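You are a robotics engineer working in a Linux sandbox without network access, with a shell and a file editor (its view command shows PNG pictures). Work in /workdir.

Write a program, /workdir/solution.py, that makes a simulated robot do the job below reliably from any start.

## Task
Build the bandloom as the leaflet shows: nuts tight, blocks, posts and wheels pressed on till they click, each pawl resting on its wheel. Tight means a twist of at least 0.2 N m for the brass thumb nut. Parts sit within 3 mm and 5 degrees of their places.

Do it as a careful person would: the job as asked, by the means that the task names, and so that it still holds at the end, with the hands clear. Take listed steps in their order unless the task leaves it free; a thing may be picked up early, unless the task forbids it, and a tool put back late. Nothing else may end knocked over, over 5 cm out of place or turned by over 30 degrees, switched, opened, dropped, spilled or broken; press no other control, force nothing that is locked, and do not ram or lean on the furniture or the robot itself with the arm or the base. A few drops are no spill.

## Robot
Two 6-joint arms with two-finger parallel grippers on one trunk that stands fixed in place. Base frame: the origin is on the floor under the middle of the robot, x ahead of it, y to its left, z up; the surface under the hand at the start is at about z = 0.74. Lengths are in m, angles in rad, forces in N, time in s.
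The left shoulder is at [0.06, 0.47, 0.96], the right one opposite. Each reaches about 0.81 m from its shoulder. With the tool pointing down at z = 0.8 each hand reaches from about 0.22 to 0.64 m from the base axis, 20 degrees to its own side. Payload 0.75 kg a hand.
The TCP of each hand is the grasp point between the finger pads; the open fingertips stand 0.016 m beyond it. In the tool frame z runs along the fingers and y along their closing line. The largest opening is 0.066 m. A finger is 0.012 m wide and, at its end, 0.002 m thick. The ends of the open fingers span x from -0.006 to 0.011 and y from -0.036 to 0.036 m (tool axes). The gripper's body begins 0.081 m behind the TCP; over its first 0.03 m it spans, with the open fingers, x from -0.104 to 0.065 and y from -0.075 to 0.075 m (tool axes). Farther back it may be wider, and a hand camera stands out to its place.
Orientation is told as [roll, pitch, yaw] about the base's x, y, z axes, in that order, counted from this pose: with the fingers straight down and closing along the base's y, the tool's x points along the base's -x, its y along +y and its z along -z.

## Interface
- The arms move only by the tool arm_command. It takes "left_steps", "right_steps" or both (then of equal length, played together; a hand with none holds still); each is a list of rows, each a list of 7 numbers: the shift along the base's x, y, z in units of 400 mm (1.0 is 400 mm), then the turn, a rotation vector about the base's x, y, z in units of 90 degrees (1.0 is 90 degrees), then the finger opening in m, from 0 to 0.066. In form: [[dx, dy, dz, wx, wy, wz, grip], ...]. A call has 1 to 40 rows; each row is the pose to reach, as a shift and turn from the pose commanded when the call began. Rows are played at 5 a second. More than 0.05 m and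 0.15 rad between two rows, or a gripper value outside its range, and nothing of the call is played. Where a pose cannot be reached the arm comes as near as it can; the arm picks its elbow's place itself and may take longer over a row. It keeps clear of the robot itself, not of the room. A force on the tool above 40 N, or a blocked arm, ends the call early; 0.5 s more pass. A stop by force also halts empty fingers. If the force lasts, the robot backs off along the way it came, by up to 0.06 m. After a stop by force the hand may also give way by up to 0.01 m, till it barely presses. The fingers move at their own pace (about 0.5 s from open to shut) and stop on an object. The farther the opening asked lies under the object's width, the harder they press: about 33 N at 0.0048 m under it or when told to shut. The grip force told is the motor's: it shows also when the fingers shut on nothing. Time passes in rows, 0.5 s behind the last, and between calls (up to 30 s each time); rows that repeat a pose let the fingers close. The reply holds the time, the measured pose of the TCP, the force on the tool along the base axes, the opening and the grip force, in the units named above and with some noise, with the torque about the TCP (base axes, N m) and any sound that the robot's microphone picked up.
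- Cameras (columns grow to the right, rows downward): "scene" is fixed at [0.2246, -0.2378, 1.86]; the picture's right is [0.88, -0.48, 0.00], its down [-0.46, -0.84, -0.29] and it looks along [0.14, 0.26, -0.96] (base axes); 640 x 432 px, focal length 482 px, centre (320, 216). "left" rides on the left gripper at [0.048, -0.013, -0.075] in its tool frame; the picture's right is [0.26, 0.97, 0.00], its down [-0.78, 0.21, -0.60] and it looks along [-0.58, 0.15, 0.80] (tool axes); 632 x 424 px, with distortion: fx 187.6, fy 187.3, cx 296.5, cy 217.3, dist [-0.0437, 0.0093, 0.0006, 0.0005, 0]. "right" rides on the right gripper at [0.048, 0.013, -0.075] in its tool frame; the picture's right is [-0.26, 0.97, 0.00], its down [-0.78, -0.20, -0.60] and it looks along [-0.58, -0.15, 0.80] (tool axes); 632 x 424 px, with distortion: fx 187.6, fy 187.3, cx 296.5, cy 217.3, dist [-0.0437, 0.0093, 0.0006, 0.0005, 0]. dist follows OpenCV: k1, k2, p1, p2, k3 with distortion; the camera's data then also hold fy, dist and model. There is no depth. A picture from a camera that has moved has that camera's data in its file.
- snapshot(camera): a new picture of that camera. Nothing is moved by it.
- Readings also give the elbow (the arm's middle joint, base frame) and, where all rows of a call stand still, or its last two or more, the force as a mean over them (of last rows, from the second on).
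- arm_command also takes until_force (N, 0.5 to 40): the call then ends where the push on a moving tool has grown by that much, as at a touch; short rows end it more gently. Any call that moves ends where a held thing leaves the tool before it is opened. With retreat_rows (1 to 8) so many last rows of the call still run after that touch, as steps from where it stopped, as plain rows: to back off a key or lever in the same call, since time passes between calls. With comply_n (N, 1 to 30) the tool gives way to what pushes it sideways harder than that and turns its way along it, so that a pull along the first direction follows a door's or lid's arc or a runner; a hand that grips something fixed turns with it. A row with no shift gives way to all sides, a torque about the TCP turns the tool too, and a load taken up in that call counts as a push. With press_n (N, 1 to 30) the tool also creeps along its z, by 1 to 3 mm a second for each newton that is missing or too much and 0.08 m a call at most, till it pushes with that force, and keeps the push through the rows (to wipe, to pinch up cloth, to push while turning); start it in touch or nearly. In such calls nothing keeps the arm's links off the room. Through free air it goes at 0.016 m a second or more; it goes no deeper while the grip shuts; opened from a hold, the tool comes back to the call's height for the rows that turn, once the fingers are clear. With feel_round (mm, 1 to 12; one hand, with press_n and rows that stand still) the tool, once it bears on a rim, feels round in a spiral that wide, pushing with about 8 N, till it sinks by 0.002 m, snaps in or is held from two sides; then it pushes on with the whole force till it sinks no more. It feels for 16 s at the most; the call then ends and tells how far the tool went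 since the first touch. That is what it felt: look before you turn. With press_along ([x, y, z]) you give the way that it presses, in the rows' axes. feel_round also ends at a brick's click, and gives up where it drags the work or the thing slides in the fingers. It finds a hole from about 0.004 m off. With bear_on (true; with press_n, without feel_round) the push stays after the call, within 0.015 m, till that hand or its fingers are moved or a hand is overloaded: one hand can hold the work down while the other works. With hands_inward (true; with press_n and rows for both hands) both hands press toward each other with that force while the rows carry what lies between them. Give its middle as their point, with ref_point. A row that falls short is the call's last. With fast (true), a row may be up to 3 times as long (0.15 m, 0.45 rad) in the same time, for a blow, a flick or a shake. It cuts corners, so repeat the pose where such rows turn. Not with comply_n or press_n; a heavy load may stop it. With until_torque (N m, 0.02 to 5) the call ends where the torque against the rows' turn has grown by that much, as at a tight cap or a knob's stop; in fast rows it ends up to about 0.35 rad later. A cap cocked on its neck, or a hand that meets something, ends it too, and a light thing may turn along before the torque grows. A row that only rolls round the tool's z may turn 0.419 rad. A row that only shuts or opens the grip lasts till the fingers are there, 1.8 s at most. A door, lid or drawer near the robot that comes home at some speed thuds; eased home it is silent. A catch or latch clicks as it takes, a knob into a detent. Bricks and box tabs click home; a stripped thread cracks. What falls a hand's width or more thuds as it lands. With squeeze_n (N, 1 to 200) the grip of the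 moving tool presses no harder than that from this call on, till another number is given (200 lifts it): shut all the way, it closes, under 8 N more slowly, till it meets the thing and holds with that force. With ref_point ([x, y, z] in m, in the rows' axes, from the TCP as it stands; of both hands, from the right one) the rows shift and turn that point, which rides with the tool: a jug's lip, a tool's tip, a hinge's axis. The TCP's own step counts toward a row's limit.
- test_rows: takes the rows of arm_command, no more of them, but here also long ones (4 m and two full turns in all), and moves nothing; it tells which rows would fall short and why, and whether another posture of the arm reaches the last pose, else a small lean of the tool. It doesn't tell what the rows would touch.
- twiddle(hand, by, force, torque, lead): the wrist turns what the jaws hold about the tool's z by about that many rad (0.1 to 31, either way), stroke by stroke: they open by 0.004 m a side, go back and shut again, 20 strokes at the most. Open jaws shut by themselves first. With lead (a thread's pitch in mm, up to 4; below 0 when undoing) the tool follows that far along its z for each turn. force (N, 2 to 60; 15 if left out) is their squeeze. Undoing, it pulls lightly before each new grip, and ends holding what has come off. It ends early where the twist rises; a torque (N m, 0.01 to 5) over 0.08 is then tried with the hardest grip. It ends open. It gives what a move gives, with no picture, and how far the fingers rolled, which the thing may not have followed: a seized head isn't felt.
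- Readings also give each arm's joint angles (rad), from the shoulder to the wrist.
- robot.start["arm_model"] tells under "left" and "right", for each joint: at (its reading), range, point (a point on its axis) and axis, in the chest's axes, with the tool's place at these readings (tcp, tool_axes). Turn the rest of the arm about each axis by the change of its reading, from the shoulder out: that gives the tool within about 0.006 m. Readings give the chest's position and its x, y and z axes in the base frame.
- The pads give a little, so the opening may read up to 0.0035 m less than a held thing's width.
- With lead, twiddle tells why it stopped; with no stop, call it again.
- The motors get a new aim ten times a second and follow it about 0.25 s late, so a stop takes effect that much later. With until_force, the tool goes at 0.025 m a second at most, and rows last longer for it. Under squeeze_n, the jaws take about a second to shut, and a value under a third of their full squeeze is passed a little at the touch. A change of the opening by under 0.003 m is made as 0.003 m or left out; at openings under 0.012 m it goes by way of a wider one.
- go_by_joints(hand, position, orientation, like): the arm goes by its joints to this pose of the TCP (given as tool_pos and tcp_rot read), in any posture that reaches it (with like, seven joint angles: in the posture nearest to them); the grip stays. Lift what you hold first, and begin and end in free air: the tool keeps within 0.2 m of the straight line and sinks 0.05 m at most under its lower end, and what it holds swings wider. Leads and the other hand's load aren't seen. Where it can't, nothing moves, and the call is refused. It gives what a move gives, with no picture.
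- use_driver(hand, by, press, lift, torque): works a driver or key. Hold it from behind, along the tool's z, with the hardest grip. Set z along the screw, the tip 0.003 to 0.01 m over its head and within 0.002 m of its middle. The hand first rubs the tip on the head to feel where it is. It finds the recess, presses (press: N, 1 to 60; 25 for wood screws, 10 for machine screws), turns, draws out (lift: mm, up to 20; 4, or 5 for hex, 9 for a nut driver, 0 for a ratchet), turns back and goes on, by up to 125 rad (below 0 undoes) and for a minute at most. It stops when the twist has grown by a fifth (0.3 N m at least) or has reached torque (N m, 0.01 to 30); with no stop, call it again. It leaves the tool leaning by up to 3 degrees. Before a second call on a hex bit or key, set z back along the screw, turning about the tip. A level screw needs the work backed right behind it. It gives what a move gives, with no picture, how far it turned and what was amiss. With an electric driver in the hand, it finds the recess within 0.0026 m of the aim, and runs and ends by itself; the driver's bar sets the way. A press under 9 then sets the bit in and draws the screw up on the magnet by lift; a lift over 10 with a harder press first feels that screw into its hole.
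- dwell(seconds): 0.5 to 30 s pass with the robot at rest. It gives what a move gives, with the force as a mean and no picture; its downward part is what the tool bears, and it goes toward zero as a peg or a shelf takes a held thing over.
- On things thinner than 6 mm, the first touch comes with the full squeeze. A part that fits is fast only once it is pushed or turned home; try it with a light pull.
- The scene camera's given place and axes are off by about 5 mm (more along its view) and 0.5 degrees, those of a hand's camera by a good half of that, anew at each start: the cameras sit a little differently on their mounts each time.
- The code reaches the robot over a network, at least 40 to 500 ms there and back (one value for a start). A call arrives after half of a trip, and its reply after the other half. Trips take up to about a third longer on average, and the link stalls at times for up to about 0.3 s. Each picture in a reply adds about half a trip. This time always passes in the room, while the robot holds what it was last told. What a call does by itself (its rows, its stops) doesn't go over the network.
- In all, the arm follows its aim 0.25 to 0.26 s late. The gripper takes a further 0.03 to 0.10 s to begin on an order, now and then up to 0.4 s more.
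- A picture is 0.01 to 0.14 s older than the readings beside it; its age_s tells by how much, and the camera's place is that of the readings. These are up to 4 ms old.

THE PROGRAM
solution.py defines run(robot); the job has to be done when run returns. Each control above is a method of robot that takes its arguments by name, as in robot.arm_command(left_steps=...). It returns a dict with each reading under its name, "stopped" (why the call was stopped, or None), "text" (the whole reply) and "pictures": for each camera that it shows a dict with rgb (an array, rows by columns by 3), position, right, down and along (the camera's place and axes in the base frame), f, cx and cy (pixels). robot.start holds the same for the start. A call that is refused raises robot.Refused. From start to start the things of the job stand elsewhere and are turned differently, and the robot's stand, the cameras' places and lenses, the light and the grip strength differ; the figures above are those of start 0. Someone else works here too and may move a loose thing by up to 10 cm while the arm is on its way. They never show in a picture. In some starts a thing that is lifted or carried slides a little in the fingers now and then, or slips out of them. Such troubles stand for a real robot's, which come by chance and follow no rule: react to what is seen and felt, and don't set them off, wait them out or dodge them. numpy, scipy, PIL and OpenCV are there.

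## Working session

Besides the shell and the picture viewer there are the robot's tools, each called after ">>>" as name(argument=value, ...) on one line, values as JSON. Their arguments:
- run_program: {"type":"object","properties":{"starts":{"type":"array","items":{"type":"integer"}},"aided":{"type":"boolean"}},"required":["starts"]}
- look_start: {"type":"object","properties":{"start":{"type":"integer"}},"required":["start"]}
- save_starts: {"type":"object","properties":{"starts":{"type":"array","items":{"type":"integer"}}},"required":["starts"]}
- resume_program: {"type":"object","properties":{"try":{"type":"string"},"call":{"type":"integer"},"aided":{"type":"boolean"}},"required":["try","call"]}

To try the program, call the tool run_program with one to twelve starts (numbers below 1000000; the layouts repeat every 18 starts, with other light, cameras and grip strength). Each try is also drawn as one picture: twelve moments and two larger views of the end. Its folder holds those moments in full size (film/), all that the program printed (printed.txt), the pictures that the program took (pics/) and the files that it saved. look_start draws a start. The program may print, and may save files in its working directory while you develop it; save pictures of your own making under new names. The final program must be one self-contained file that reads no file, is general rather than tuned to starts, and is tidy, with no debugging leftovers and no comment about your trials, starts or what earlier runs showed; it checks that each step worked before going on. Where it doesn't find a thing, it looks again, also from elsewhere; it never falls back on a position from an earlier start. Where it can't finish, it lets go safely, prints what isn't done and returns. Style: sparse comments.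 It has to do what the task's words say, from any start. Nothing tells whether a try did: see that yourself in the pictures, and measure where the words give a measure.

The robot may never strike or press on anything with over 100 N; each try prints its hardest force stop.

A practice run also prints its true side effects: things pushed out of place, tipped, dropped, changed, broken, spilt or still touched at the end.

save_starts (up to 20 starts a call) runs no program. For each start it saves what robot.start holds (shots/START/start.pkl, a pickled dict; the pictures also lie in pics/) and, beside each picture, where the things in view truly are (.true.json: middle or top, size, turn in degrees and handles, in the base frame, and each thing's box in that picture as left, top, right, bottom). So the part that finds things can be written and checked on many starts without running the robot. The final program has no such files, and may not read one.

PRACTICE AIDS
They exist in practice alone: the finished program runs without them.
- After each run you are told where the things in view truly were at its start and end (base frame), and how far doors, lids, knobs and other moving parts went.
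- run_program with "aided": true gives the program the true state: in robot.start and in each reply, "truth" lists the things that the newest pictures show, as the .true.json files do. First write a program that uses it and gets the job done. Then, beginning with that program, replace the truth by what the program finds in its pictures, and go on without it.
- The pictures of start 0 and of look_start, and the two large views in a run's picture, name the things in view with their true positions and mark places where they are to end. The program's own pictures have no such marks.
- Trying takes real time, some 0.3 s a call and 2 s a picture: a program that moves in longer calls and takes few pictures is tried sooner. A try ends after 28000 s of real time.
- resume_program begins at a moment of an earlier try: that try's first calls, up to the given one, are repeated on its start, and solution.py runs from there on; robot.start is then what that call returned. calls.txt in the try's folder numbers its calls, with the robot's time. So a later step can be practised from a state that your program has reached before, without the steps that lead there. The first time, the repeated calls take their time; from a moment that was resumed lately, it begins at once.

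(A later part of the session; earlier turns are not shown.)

```bash
cd /workdir; ls; wc -l src/*.py dev/*.py; cat src/a_geom.py
```

```text
build
build.py
dev
pics
runs
shots
solution.py
src
start0
   279 src/a_geom.py
   181 src/b_parts.py
   245 src/c_see.py
   194 src/d_arm.py
   103 src/e_calibrate.py
   268 src/f_find.py
    80 src/g_room.py
    79 dev/bundle.py
    67 dev/bundle2.py
    15 dev/cal0.py
     9 dev/debug.py
    33 dev/ds.py
    34 dev/exp1.py
    25 dev/exp2.py
    16 dev/exp3.py
    26 dev/exp4.py
    15 dev/exp_common.py
    57 dev/explore_lib.py
    20 dev/fing.py
    45 dev/fing2.py
    33 dev/fing3.py
    59 dev/fing4.py
    21 dev/fr.py
    30 dev/hv.py
    50 dev/kin.py
    51 dev/kinfit.py
     7 dev/lay.py
    44 dev/leaf.py
    24 dev/lib.py
    25 dev/lib0.py
    15 dev/mont.py
   119 dev/param_parts.py
    15 dev/plot.py
    28 dev/r2.py
    15 dev/scene0.py
    22 dev/show.py
     8 dev/t.py
    30 dev/t_all.py
    36 dev/t_ard.py
    14 dev/t_area.py
    18 dev/t_cal.py
    30 dev/t_cal2.py
    30 dev/t_col.py
    12 dev/t_col2.py
    14 dev/t_doubt.py
    38 dev/t_find0.py
    25 dev/t_find1.py
    34 dev/t_free.py
    17 dev/t_hue.py
    12 dev/t_leaf.py
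    10 dev/t_lines.py
    18 dev/t_mat.py
     8 dev/t_mount.py
     8 dev/t_opt.py
    17 dev/t_rel.py
    13 dev/t_show.py
    55 dev/t_vol.py
    27 dev/util.py
    23 dev/x_e1.py
    14 dev/x_noise.py
    50 dev/x_survey.py
    32 dev/xlib.py
  2942 total
"""Builds the bandloom: the left arm assembles, the right arm feeds parts and steadies the work.

Parts are found by fitting their edge models to the pictures. Lengths are in metres, shapes are given in millimetres.
"""
import copy
import functools
import itertools

import cv2
import numpy as np
from scipy.linalg import block_diag
from scipy.optimize import linprog
from scipy.spatial import ConvexHull
from scipy.spatial.transform import Rotation

MM = 1e-3
PI = np.pi
EX, EY, EZ = np.eye(3)


# ---------------------------------------------------------------- rigid motions

def unit(v):
    v = np.asarray(v, float)
    return v / np.maximum(np.linalg.norm(v, axis=-1, keepdims=True), 1e-12)


def norm(v):
    return float(np.linalg.norm(v))


def expm(w):
    w = np.array(w, float)
    if w.ndim == 1:
        return cv2.Rodrigues(w)[0]
    return Rotation.from_rotvec(w.reshape(-1, 3)).as_matrix().reshape(w.shape + (3,))


def logm(R):
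    return Rotation.from_matrix(R).as_rotvec()


def pose(R=np.eye(3), p=np.zeros(3)):
    """One pose, or a stack of them; the helpers below take stacks too."""
    p = np.asarray(p)
    T = np.zeros(max(R.shape[:-2], p.shape[:-1], key=len) + (4, 4))
    T[..., :3, :3], T[..., :3, 3], T[..., 3, 3] = R, p, 1
    return T


def shift(x=0.0, y=0.0, z=0.0):
    return pose(p=(x, y, z))


def at_mm(x=0.0, y=0.0, z=0.0):
    return shift(x * MM, y * MM, z * MM)


def turn(axis, angle):
    return pose(expm(np.multiply.outer(angle, axis)))


def inv(T):
    R = np.swapaxes(T[..., :3, :3], -1, -2)
    return pose(R, -(R @ T[..., :3, 3:])[..., 0])


def apply(T, P):
    P = np.asarray(P)
    return P @ np.swapaxes(T[..., :3, :3], -1, -2) + (T[..., :3, 3] if P.ndim == 1 else T[..., None, :3, 3])


def moved(T, d):
    return pose(T[..., :3, :3], T[..., :3, 3] + d)


def nudged(T, x):
    """T shifted by x[:3] and turned by x[3:] about its own origin, both in world axes."""
    return pose(expm(x[..., 3:]) @ T[..., :3, :3], T[..., :3, 3] + x[..., :3])


def diff(A, B):
    """The x for which nudged(B, x) is A."""
    return np.concatenate([A[..., :3, 3] - B[..., :3, 3], logm(A[..., :3, :3] @ np.swapaxes(B[..., :3, :3], -1, -2))], -1)


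def between(A, B, s):
    return nudged(A, np.multiply.outer(s, diff(B, A)))


def grid(*axes):
    return np.stack(np.meshgrid(*axes, indexing='ij'), -1).reshape(-1, len(axes))


def best_of(scores):
    return np.unravel_index(np.argmax(scores), np.shape(scores))


def wrap(a):
    return (a + PI) % (2 * PI) - PI


def heading(v):
    return float(np.arctan2(v[1], v[0]))


def angle(a, b):
    return np.arccos(np.clip((unit(a) * unit(b)).sum(-1), -1, 1))


def swing(a, b):
    """The least rotation that takes the direction a to b."""
    axis = np.cross(a, b)
    return expm(unit(axis if norm(axis) > 1e-9 else np.cross(a, (0.6, 0.64, 0.48))) * angle(a, b))


# ---------------------------------------------------------------- shapes

UPRIGHT = turn(EX, PI / 2)


class Shape:
    """Convex pieces for sight lines and collisions, and sampled edges for matching pictures."""

    def __init__(self, step=2.0):
        self.step = step
        self.hulls, self.rows, self.lines, self.skins = [], [], 0, {}

    def count(self, length):
        return max(1, int(round(length / self.step)))

    def edge(self, a, b, n1, n2, smooth=False, line=None):
        n = self.count(norm(b - a) / MM)
        self.lines += line is None
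        P = a + (np.arange(n)[:, None] + 0.5) / n * (b - a)
        rest = np.r_[unit(b - a), n1, n2, smooth, self.lines, norm(b - a) / n]
        self.rows.append(np.c_[P, np.tile(rest, (n, 1))])

    def prism(self, outline, z0, z1, at=np.eye(4), solid=True, hole=False):
        """A counter-clockwise outline drawn out from z0 to z1."""
        Q = np.array(outline, float)
        lo, hi = (apply(at, np.c_[Q, np.full(len(Q), z)] * MM) for z in (z0, z1))
        up = at[:3, 2]
        N = np.cross(unit(np.roll(lo, -1, 0) - lo), up) * (-1 if hole else 1)
        for P, cap in ((lo, -up), (hi, up)):
            for i in range(len(Q)):
                self.edge(P[i], P[(i + 1) % len(Q)], N[i], cap, line=None if N[i] @ N[i - 1] < 0.9 or i == 0 else 0)
        for i in range(len(Q)):
            self.edge(lo[i], hi[i], N[i - 1], N[i], smooth=N[i] @ N[i - 1] > 0.9)
        if solid and not hole:
            for piece in convex_pieces(Q):
                self.hulls.append(np.r_[lo[piece], hi[piece]])
        return self

    def box(self, x0, x1, y0, y1, z0, z1, at=np.eye(4), **how):
        return self.prism([(x0, y0), (x1, y0), (x1, y1), (x0, y1)], z0, z1, at, **how)

    def lathe(self, profile, at=np.eye(4), solid=True):
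        """A profile of (radius, height) pairs, from the bottom up, turned round z."""
        Q = np.array(profile, float)
        n = int(np.clip(8 * round(Q[:, 0].max() / 2.5), 16, 40))
        D = unit(np.diff(np.r_[[[0, Q[0, 1]]], Q, [[0, Q[-1, 1]]]], axis=0))

        def ring(r, z, a, origin=1.0):
            return np.c_[r * np.cos(a), r * np.sin(a), np.full(len(a), z)] @ at[:3, :3].T + at[:3, 3] * origin

        a = np.arange(n + 1) * 2 * PI / n
        N = [ring(d[1], -d[0], a + PI / n, 0.0) for d in D]
        rings = [ring(r * MM * (1 + 3.3 / n ** 2), z * MM, a) for r, z in Q]
        for k, P in enumerate(rings):
            for i in range(n):
                self.edge(P[i], P[i + 1], N[k][i], N[k + 1][i], line=0 if i else None)
            if k and Q[k, 1] > Q[k - 1, 1] + 0.01:
                for i in range(n):
                    self.edge(rings[k - 1][i + 1], P[i + 1], N[k][i], N[k][i + 1], smooth=True)
                if solid:
                    self.hulls.append(np.r_[rings[k - 1][:n:n // 8], P[:n:n // 8]] if n < 24 else
                                      np.concatenate([ring(r * MM, z * MM, np.arange(12) * PI / 6) for r, z in Q[k - 1:k + 1]]))
        return self

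    def circle(self, r, z, at=np.eye(4), facing=1):
        """The mouth of a hole."""
        a = np.arange(13) * PI / 6
        P = apply(at, np.c_[r * 1.023 * np.cos(a), r * 1.023 * np.sin(a), np.full(13, z)] * MM)
        for i in range(12):
            self.edge(P[i], P[i + 1], at[:3, 2] * facing, at[:3, 2] * facing, line=0 if i else None)
        return self

    def solid(self, points, at=np.eye(4)):
        self.hulls.append(apply(at, np.array(points, float) * MM))
        return self

    def block(self, xs, ys, zs, at=np.eye(4)):
        """A box that takes up room but has no edges to match."""
        return self.solid(grid(xs, ys, zs), at)

    def done(self):
        E = np.concatenate(self.rows) if self.rows else np.zeros((0, 15))
        self.P, self.T, self.N1, self.N2 = (E[:, i:i + 3] for i in (0, 3, 6, 9))
        self.smooth, self.line, self.length = E[:, 12] > 0, E[:, 13].astype(int), E[:, 14]
        planes = [ConvexHull(h).equations for h in self.hulls]
        planes = [p[np.unique(p.round(5), axis=0, return_index=True)[1]] for p in planes]
        self.planes = np.concatenate(planes).astype(np.float32)
        self.first = np.cumsum([0] + [len(p) for p in planes[:-1]])
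        self.corners = np.concatenate(self.hulls)
        self.corners = self.corners[ConvexHull(self.corners).vertices]
        self.lo, self.hi = self.corners.min(0), self.corners.max(0)
        self.middle = (self.lo + self.hi) / 2
        self.exposed = self.distance(self.P + (self.N1 + self.N2) * 3e-4) > -1e-4 if len(self.hulls) > 1 else np.ones(len(E), bool)
        self.radius = np.linalg.norm(self.corners - self.middle, axis=1).max()
        return self

    def skin(self, spacing):
        """Points all over the surface."""
        if spacing not in self.skins:
            corners, points = np.concatenate(self.hulls), []
            for h in self.hulls:
                for a, b, c in h[ConvexHull(h).simplices]:
                    n = int(1.5 * max(norm(a - b), norm(b - c), norm(a - c)) / spacing) + 1
                    i, j = np.triu_indices(n + 1)
                    points.append(a + np.outer(i, b - a) / n + np.outer(n - j, c - a) / n)
            P = np.concatenate([corners] + points)
            P = P[self.distance(P) > -1e-4]
            P = P[np.unique(np.floor(P / spacing + 0.37), axis=0, return_index=True)[1]]
            self.skins[spacing] = np.unique(np.r_[self.corners, P], axis=0)
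        return self.skins[spacing]

    def distance(self, P):
        """A lower bound of each point's distance to the shape, negative inside."""
        d = self.planes[:, :3] @ P.T.astype(np.float32) + self.planes[:, 3:]
        return np.maximum.reduceat(d, self.first, axis=0).min(0)

    def hides(self, P, eye, grow=-0.00025):
        """Which of the sight lines from the eye to P pass through the shape."""
        out = np.zeros(len(P), bool)
        ray = P - eye
        with np.errstate(divide='ignore', invalid='ignore'):
            u, v = (self.lo - abs(grow) - eye) / ray, (self.hi + abs(grow) - eye) / ray
            near = np.flatnonzero(np.fmax(np.minimum(u, v).max(1), 0) < np.fmin(np.maximum(u, v).min(1), 1))
            if len(near):
                a = (self.planes[:, :3] @ eye + self.planes[:, 3] - grow).astype(np.float32)[:, None]
                b = self.planes[:, :3] @ ray[near].T.astype(np.float32) + np.float32(1e-12)
                t = -a / b
                enter = np.maximum.reduceat(np.where(b < 0, t, 0), self.first, axis=0)
                leave = np.minimum.reduceat(np.where(b > 0, t, 1), self.first, axis=0)
                out[near] = (np.maximum(enter, 0) < np.minimum(leave, 1)).any(0)
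        return out


def convex_pieces(Q):
    """Index lists of convex polygons that tile the counter-clockwise outline Q."""
    def bend(a, b, c):
        return (b[0] - a[0]) * (c[1] - b[1]) - (b[1] - a[1]) * (c[0] - b[0])

    def convex(ids):
        return all(bend(Q[ids[i - 2]], Q[ids[i - 1]], Q[ids[i]]) > -1e-9 for i in range(len(ids)))

    left, pieces = list(range(len(Q))), []
    while not convex(left):
        ears = []
        for i in range(len(left)):
            a, b, c = ids = left[i - 1], left[i], left[(i + 1) % len(left)]
            if bend(Q[a], Q[b], Q[c]) > 1e-9 and not any(
                    min(bend(Q[a], Q[b], Q[j]), bend(Q[b], Q[c], Q[j]), bend(Q[c], Q[a], Q[j])) > -1e-9
                    for j in left if j not in ids):
                ears.append((norm(Q[a] - Q[c]), list(ids)))
        pieces.append(min(ears)[1])
        left.remove(pieces[-1][1])
    pieces.append(left)
    merged = True
    while merged:
        merged = False
        for a, b in itertools.combinations(pieces, 2):
            both = sorted(set(a + b))
            if len(both) == len(a) + len(b) - 2 and convex(both):
                pieces = [p for p in pieces if p is not a and p is not b] + [both]
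                merged = True
                break
    return pieces
```

```bash
cd /workdir; cat src/b_parts.py
```

```text
# ---------------------------------------------------------------- the kit

TABLE, MAT = 0.740, 0.749
MID = -20.8


def mirrored(half):
    return half + [(-x, z) for x, z in reversed(half)]


def pin(shape, r, z0, z1, at):
    return shape.lathe([(r, z0), (r, z1 - 1), (r - 1, z1)], at)


def base_shape():
    s = Shape(3).box(-152, 152, -115.5, 115.5, -13.3, 0)
    for x, y, r, h in PINS:
        pin(s, r, 0, h, at_mm(x, y))
    return s


def side_shape(eared):
    rise = [(92.9, 74.8), (90.9, 88.7), (73.8, 88.7)] if eared else [(79.8, 74.8)]
    half = [(148, 0), (148, 62.8), (138, 74.8), (121.5, 74.8), (121.5, 44.9), (108.5, 44.9), (108.5, 74.8)] + rise + [
        (69.9, 49.8), (61.4, 49.8), (61.4, 39.9), (48.6, 39.9), (48.6, 49.8), (10.4, 49.8), (10.4, 36.9)]
    s = Shape().prism(mirrored(half), -6.7, 6.7, UPRIGHT).box(-85, 85, 6.7, 57, 0, 9.6)
    for x, y in ((-70, 27), (70, 27), (0, 42)):
        s.circle(3.45, 9.6, at_mm(x, y))
    for x in (-82, 82) if eared else ():
        pin(s, 2.9, 6.7, 25, at_mm(x, 0, 79.5) @ UPRIGHT)
    return s


def pawl_shape():
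    eye = [(8.6 * np.cos(a), 8.6 * np.sin(a)) for a in np.linspace(0.565, 2 * PI - 0.694, 16)]
    tooth, tip = [(30, -5.5), (31, -8.4), (34.3, -8.4), (35, -5.5)], [(41.7, -5.5), (41.7, -0.1), (29.4, 1.5)]
    s = Shape(1.5).prism(eye + tooth + tip, -6, 6, solid=False).circle(3.2, 6).circle(3.2, -6, facing=-1)
    for outline in (eye, tooth, [eye[0], eye[-1]] + tip):
        s.solid([(x, y, z) for x, y in outline for z in (-6, 6)])
    return s


def wheel_shape():
    s = Shape(1.5).lathe([(15.4, 7.9), (15.4, 24.9), (11.9, 28)]).circle(6.2, 0, facing=-1)
    return s.lathe([(21.5, 0), (21.5, 7.9)])


def bored(profile):
    return Shape(1.5).lathe(profile).circle(3.4, profile[-1][1]).circle(3.4, profile[0][1], facing=-1)


def mat_shape():
    s = Shape(3).box(-173.3, 173.3, -431.6, 451.6, -9, -1.5).box(-170, 170, -427.8, 448, -1.5, 0)
    for x, y, a, b, h in SOCKETS:
        s.box(-a, a, -b, b, 0, h, at_mm(x, y), solid=False).box(5.7 - a, a - 5.7, 5.7 - b, b - 5.7, 0, h, at_mm(x, y), hole=True)
    return s


def holder_shape(xs, half_length, inner, outer, h):
    s = Shape(1.5)
    for x in xs:
        s.box(x - half_length, x + half_length, inner, outer, 0, h).box(x - half_length, x + half_length, -outer, -inner, 0, h)
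    return s


PINS = ([(x, MID + y, 2.6, 8.3) for x in (-70, 70) for y in (-55, 55)] + [(0, MID + y, 2.8, 20.8) for y in (-40, 40)]
        + [(70, 95.6, 2.8, 46)])
SOCKETS = [(-72.5, -191.7 - 60 * i, 13, 13.6, 17.7) for i in range(4)] + [(x, -408, 16.8, 12.9, 12.8) for x in (58.9, 133.7)]
HALF_TURN = turn(EZ, np.array([0, PI]))
ROUND = turn(EZ, np.arange(24) * PI / 12)


class Kind:
    """A sort of part: its shape, the turns that leave it the same, how it can lie, and where it can be pinched.

    ups are its own directions that point up at rest, the first `stands` of them firmly.
    A pinch is a point, the closing line and the width.
    """

    def __init__(self, name, shape, count=0, same=ROUND[:1], ups=(EZ,), stands=1, pinches=(), mass=0.01, centre=None):
        self.name, self.shape, self.count, self.same, self.mass = name, shape.done(), count, same, mass
        self.ups, self.stands = unit(ups), stands
        self.pinches = [(np.array(p) * MM, axis, w * MM) for p, axis, w in pinches]
        self.centre = self.shape.middle if centre is None else np.array(centre) * MM
        self.round = len(same) >= len(ROUND)

    def resting(self, up, yaw, xy, level):
        """Poses with the centre over xy and the lowest point on the level."""
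        R = expm(np.multiply.outer(yaw, EZ)) @ swing(up, EZ)
        z = level - (self.shape.corners @ up).min() + self.centre @ up
        return pose(R, np.concatenate([xy, np.broadcast_to(z, np.shape(xy)[:-1])[..., None]], -1) - R @ self.centre)

    def nearest(self, T, other):
        """The same placing as T, turned by a symmetry so that it is most like the other pose."""
        options = T @ self.same
        T = options[np.argmax((options[:, :3, :3] * other[:3, :3]).sum((1, 2)))]
        return pose(swing(other[:3, 2], T[:3, 2]) @ other[:3, :3], T[:3, 3]) if self.round else T


SIDE_PINCHES = ([((x, 0, z), EY, 13.4) for x, z in ((0, 26), (-26, 36), (26, 36))] + [((x, 44, 4.8), EZ, 9.6) for x in (-22, 22)]
                + [((x, 0, 24.9), EZ, 49.8) for x in (-26, 26)])
SIDE_UPS = [EZ, EY, (0, -0.78, -0.62)]
BASE = Kind('base', base_shape(), 1, mass=0.55, centre=(0, 0, -6.6))
PLAIN = Kind('plain side', side_shape(False), 1, ups=SIDE_UPS, pinches=SIDE_PINCHES, mass=0.2, centre=(0, 8, 25))
EARED = Kind('eared side', side_shape(True), 1, ups=SIDE_UPS, pinches=SIDE_PINCHES, mass=0.2, centre=(0, 8, 26))
BRACE = Kind('brace', Shape().prism(mirrored([(74.1, 0), (74.1, 9.8), (89.8, 9.8), (89.8, 0), (99, 0), (99, 21.9)]), -5.7, 5.7, UPRIGHT),
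             2, HALF_TURN, [EZ, EY, -EZ], 2, mass=0.03,
             pinches=[((x, 0, 11), axis, w) for x in (-26, 0, 26) for axis, w in ((EY, 11.4), (EZ, 21.9))])
BEAM = Kind('beam', Shape().lathe([(5, -93.4), (6, -92.4), (6, -72.9), (13.2, -72.9), (14.2, -71.9), (14.2, 71.9), (13.2, 72.9), (6, 72.9),
                                   (6, 90), (8.9, 90), (8.9, 92.5), (5.9, 92.5), (5.9, 106.1), (4.9, 107.1)]),
            2, ROUND, [EX], 0, [((0, 0, z), EY, 28.4) for z in (-22, 4, 30)], 0.07, (0, 0, 4))
BLOCK = Kind('block', Shape(1.5).box(-13.7, 13.7, -6.7, 6.7, 0, 14.5).box(-5.9, 5.9, -6.8, 6.8, -17.3, 0),
             4, HALF_TURN, [EY, -EZ, EZ, (0.91, 0, 0.41), EX], 2, centre=(0, 0, 1.8),
             pinches=[((0, 0, 7.2), EX, 27.4), ((0, 0, 7.2), EY, 13.4), ((0, 0, -9), EX, 11.8), ((0, 0, -9), EY, 13.6)])
POST = Kind('post', Shape(1.5).prism(mirrored([(15.9, 0), (11.9, 63.4), (4.9, 63.4), (4.9, 49.4)]), -7.9, 7.9, UPRIGHT)
            .box(-9.8, 9.8, -6.7, 6.7, -11.7, 0), 2, HALF_TURN, [EY, (1, 0, 0.063), EZ, -EZ], 2, mass=0.02, centre=(0, 0, 23),
            pinches=[((0, 0, z), axis, w) for z in (10, 25, 41) for axis, w in ((EX, 31.8 - 0.126 * z), (EY, 15.8))])
PAWL = Kind('pawl', pawl_shape(), 2, ups=[EZ, -EZ, EY, (-0.2, -1, 0)], stands=2, centre=(11, -1, 0),
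            pinches=[((19, -1.4, 0), unit((0.07, 1, 0)), 8.4), ((0, 0, 0), EY, 17.2), ((2, 0, 0), EZ, 12), ((26, -1.8, 0), EZ, 12)])
WHEEL = Kind('wheel', wheel_shape(), 2, ROUND, [EZ, -EZ, (0.94, 0, -0.33)], 2, mass=0.03, centre=(0, 0, 11),
             pinches=[((0, 0, 18), EY, 30.8), ((0, 0, 4), EY, 46), ((4, 0, 14), EZ, 28)])
NUT = Kind('nut', bored([(7.7, -7), (7.7, -2.4), (13, -2.4), (13, 7)]), 2, ROUND, [EZ, -EZ, EX], 2, mass=0.04, centre=(0, 0, 1),
           pinches=[((0, 0, 2.3), EY, 26.4), ((3, 0, 0), EZ, 14)])
BOBBIN = Kind('bobbin', bored([(16, -27.5), (16, -22.3), (13.7, -22.3), (13.7, 22.3), (16, 22.3), (16, 27.5)]),
              1, np.r_[ROUND, turn(EX, PI) @ ROUND], [EZ, EX], mass=0.02,
              pinches=[((0, 0, 0), EY, 27.4), ((0, 0, 10), EY, 27.4), ((0, 0, 24), EY, 32), ((2, 0, 0), EZ, 55)])
HEDDLE = Kind('heddle', Shape().box(-100, 100, -3.6, 3.6, 0, 15.9).box(-60.7, 60.7, -3.6, 3.6, -66.2, -54.7)
              .block((-57, 57), (-2, 2), (-54.7, 0)), 1, HALF_TURN, [EY], 0, mass=0.04, centre=(0, 0, -18),
              pinches=[((x, 0, 8), EY, 7.2) for x in (-28, 0, 28)] + [((x, 0, 8), EZ, 15.9) for x in (-72, 72)])
KINDS = [BASE, PLAIN, EARED, HEDDLE, BEAM, BRACE, POST, WHEEL, BOBBIN, BLOCK, NUT, PAWL]

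SHEET = Kind('mat', mat_shape())
LEAFLET = Kind('leaflet', Shape(4).box(-150.5, 150.5, -205.5, 205.5, -3, 0), ups=[(0.866, 0, 0.5)])
PLATE = Kind('plate', Shape(3).box(-152, 152, -115.5, 115.5, -13.3, 0))
CRADLE, STAND = Kind('cradle', holder_shape((-50, 50), 5, 15, 21, 22)), Kind('stand', holder_shape((-45, 45), 5, 4.5, 12, 20))
FITTINGS = ([(Kind('socket', holder_shape((0,), a, b - 5.7, b, h).block((-a, 5.7 - a), (-b, b), (0, h)).block((a - 5.7, a), (-b, b), (0, h))),
              at_mm(x, y)) for x, y, a, b, h in SOCKETS] + [(CRADLE, at_mm(71, y)) for y in (-193.7, -255.7)] + [(STAND, at_mm(60.7, 205.7))])
HOLDERS = {BLOCK: [at_mm(x, y, h) @ turn(EZ, PI / 2) for x, y, _, _, h in SOCKETS[:4]], POST: [at_mm(x, y, h) for x, y, _, _, h in SOCKETS[4:]],
           BEAM: [T @ at_mm(z=21.3) @ turn(EY, -PI / 2) for kind, T in FITTINGS if kind is CRADLE], HEDDLE: [FITTINGS[-1][1] @ at_mm(z=69)]}
# For each kind: the colour map that shows it, that map's weight, and the merit from which a find is beyond doubt.
LOOKS = {PLAIN: (2, 0.15, 0.65), EARED: (2, 0.15, 0.65), HEDDLE: (2, 0, 0.5), BEAM: (2, 0, 0.65), BRACE: (2, 0.4, 0.95), POST: (2, 0.4, 0.88),
         BLOCK: (2, 0.4, 0.92), PAWL: (2, 0.4, 0.92), NUT: (2, -0.4, 0.85), BOBBIN: (2, -0.4, 0.72), WHEEL: (3, 0.15, 0.63)}


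# ---------------------------------------------------------------- the hand

def finger_shape(sign):
    """One finger in the tool's frame, with its pad at y = 0; its edges are the lines on its inner face."""
    def arc(x, y, z, r, a):
        return np.c_[x + r * np.cos(a), y - 0.1 * r * np.sin(a), z + r * np.sin(a)].tolist()

    rim = [(18.7, 5.8, -37.1), (9.1, -0.3, 15.5), (-1.2, -0.1, 16.1), (-24, 6.1, -49.5)]
    window = [(17, 7.5, -55.4), (-16.7, 6.85, -55.6), (2.5, 1.7, -1.8), (10.4, 6.2, -43.1), (16.7, 7, -49.7)]
    back = [(8.6, 1.7, 16.5), (19.5, 25, -37.5)]
    bulge = arc(19.2, 7.2, -50, 8.3, np.linspace(-1, 0.9, 8))
    holes = [arc(x, 7.6 + 0.02 * x, -61.9, 1.1, np.arange(9) * PI / 4) for x in (-11.1, 0.5, 12.3)]
    s = Shape(1.5)
    for line in [rim, window, back, bulge] + holes:
        P = np.array(line) * (1, sign, 1) * MM
        for a, b in zip(P, P[1:]):
            s.edge(a, b, -sign * EY, -sign * EY)
    root = [rim[0], back[1], (-26, 7, -57), (-26, 27, -57)] + bulge + [(x + 0.4, 27, z) for x, _, z in bulge]
    for points in (rim + back + [(-1.2, 1.7, 16.1), (-24, 27, -49.5)], root, grid((-18, 19.3), (7.9, 28), (-56, -74))):
        s.solid(np.array(points) * (1, sign, 1))
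    return s.done()


FINGERS = [finger_shape(1), finger_shape(-1)]
PALM = (Shape().block((-25, 28), (-75, 75), (-100, -70)).block((28, 67), (-25, 25), (-100, -70))
        .block((-118, -25), (-24, 24), (-142, -88)).block((-30, 30), (-32, 32), (-225, -100)).done())
RAIL = Shape().block((-25, 13), (-75, 75), (-100, -73)).done()
FOREARM = Shape().block((-36, 36), (-40, 40), (-30, 320)).done()
UPPER_ARM = Shape().block((-40, 90), (-55, 55), (0, 335)).done()
PAD = np.array([3.5, 0, 0]) * MM
WIDEST = 0.066


def hand_solids(T, gap):
    return [(PALM, T), (FINGERS[0], T @ shift(y=gap / 2)), (FINGERS[1], T @ shift(y=-gap / 2))]
```

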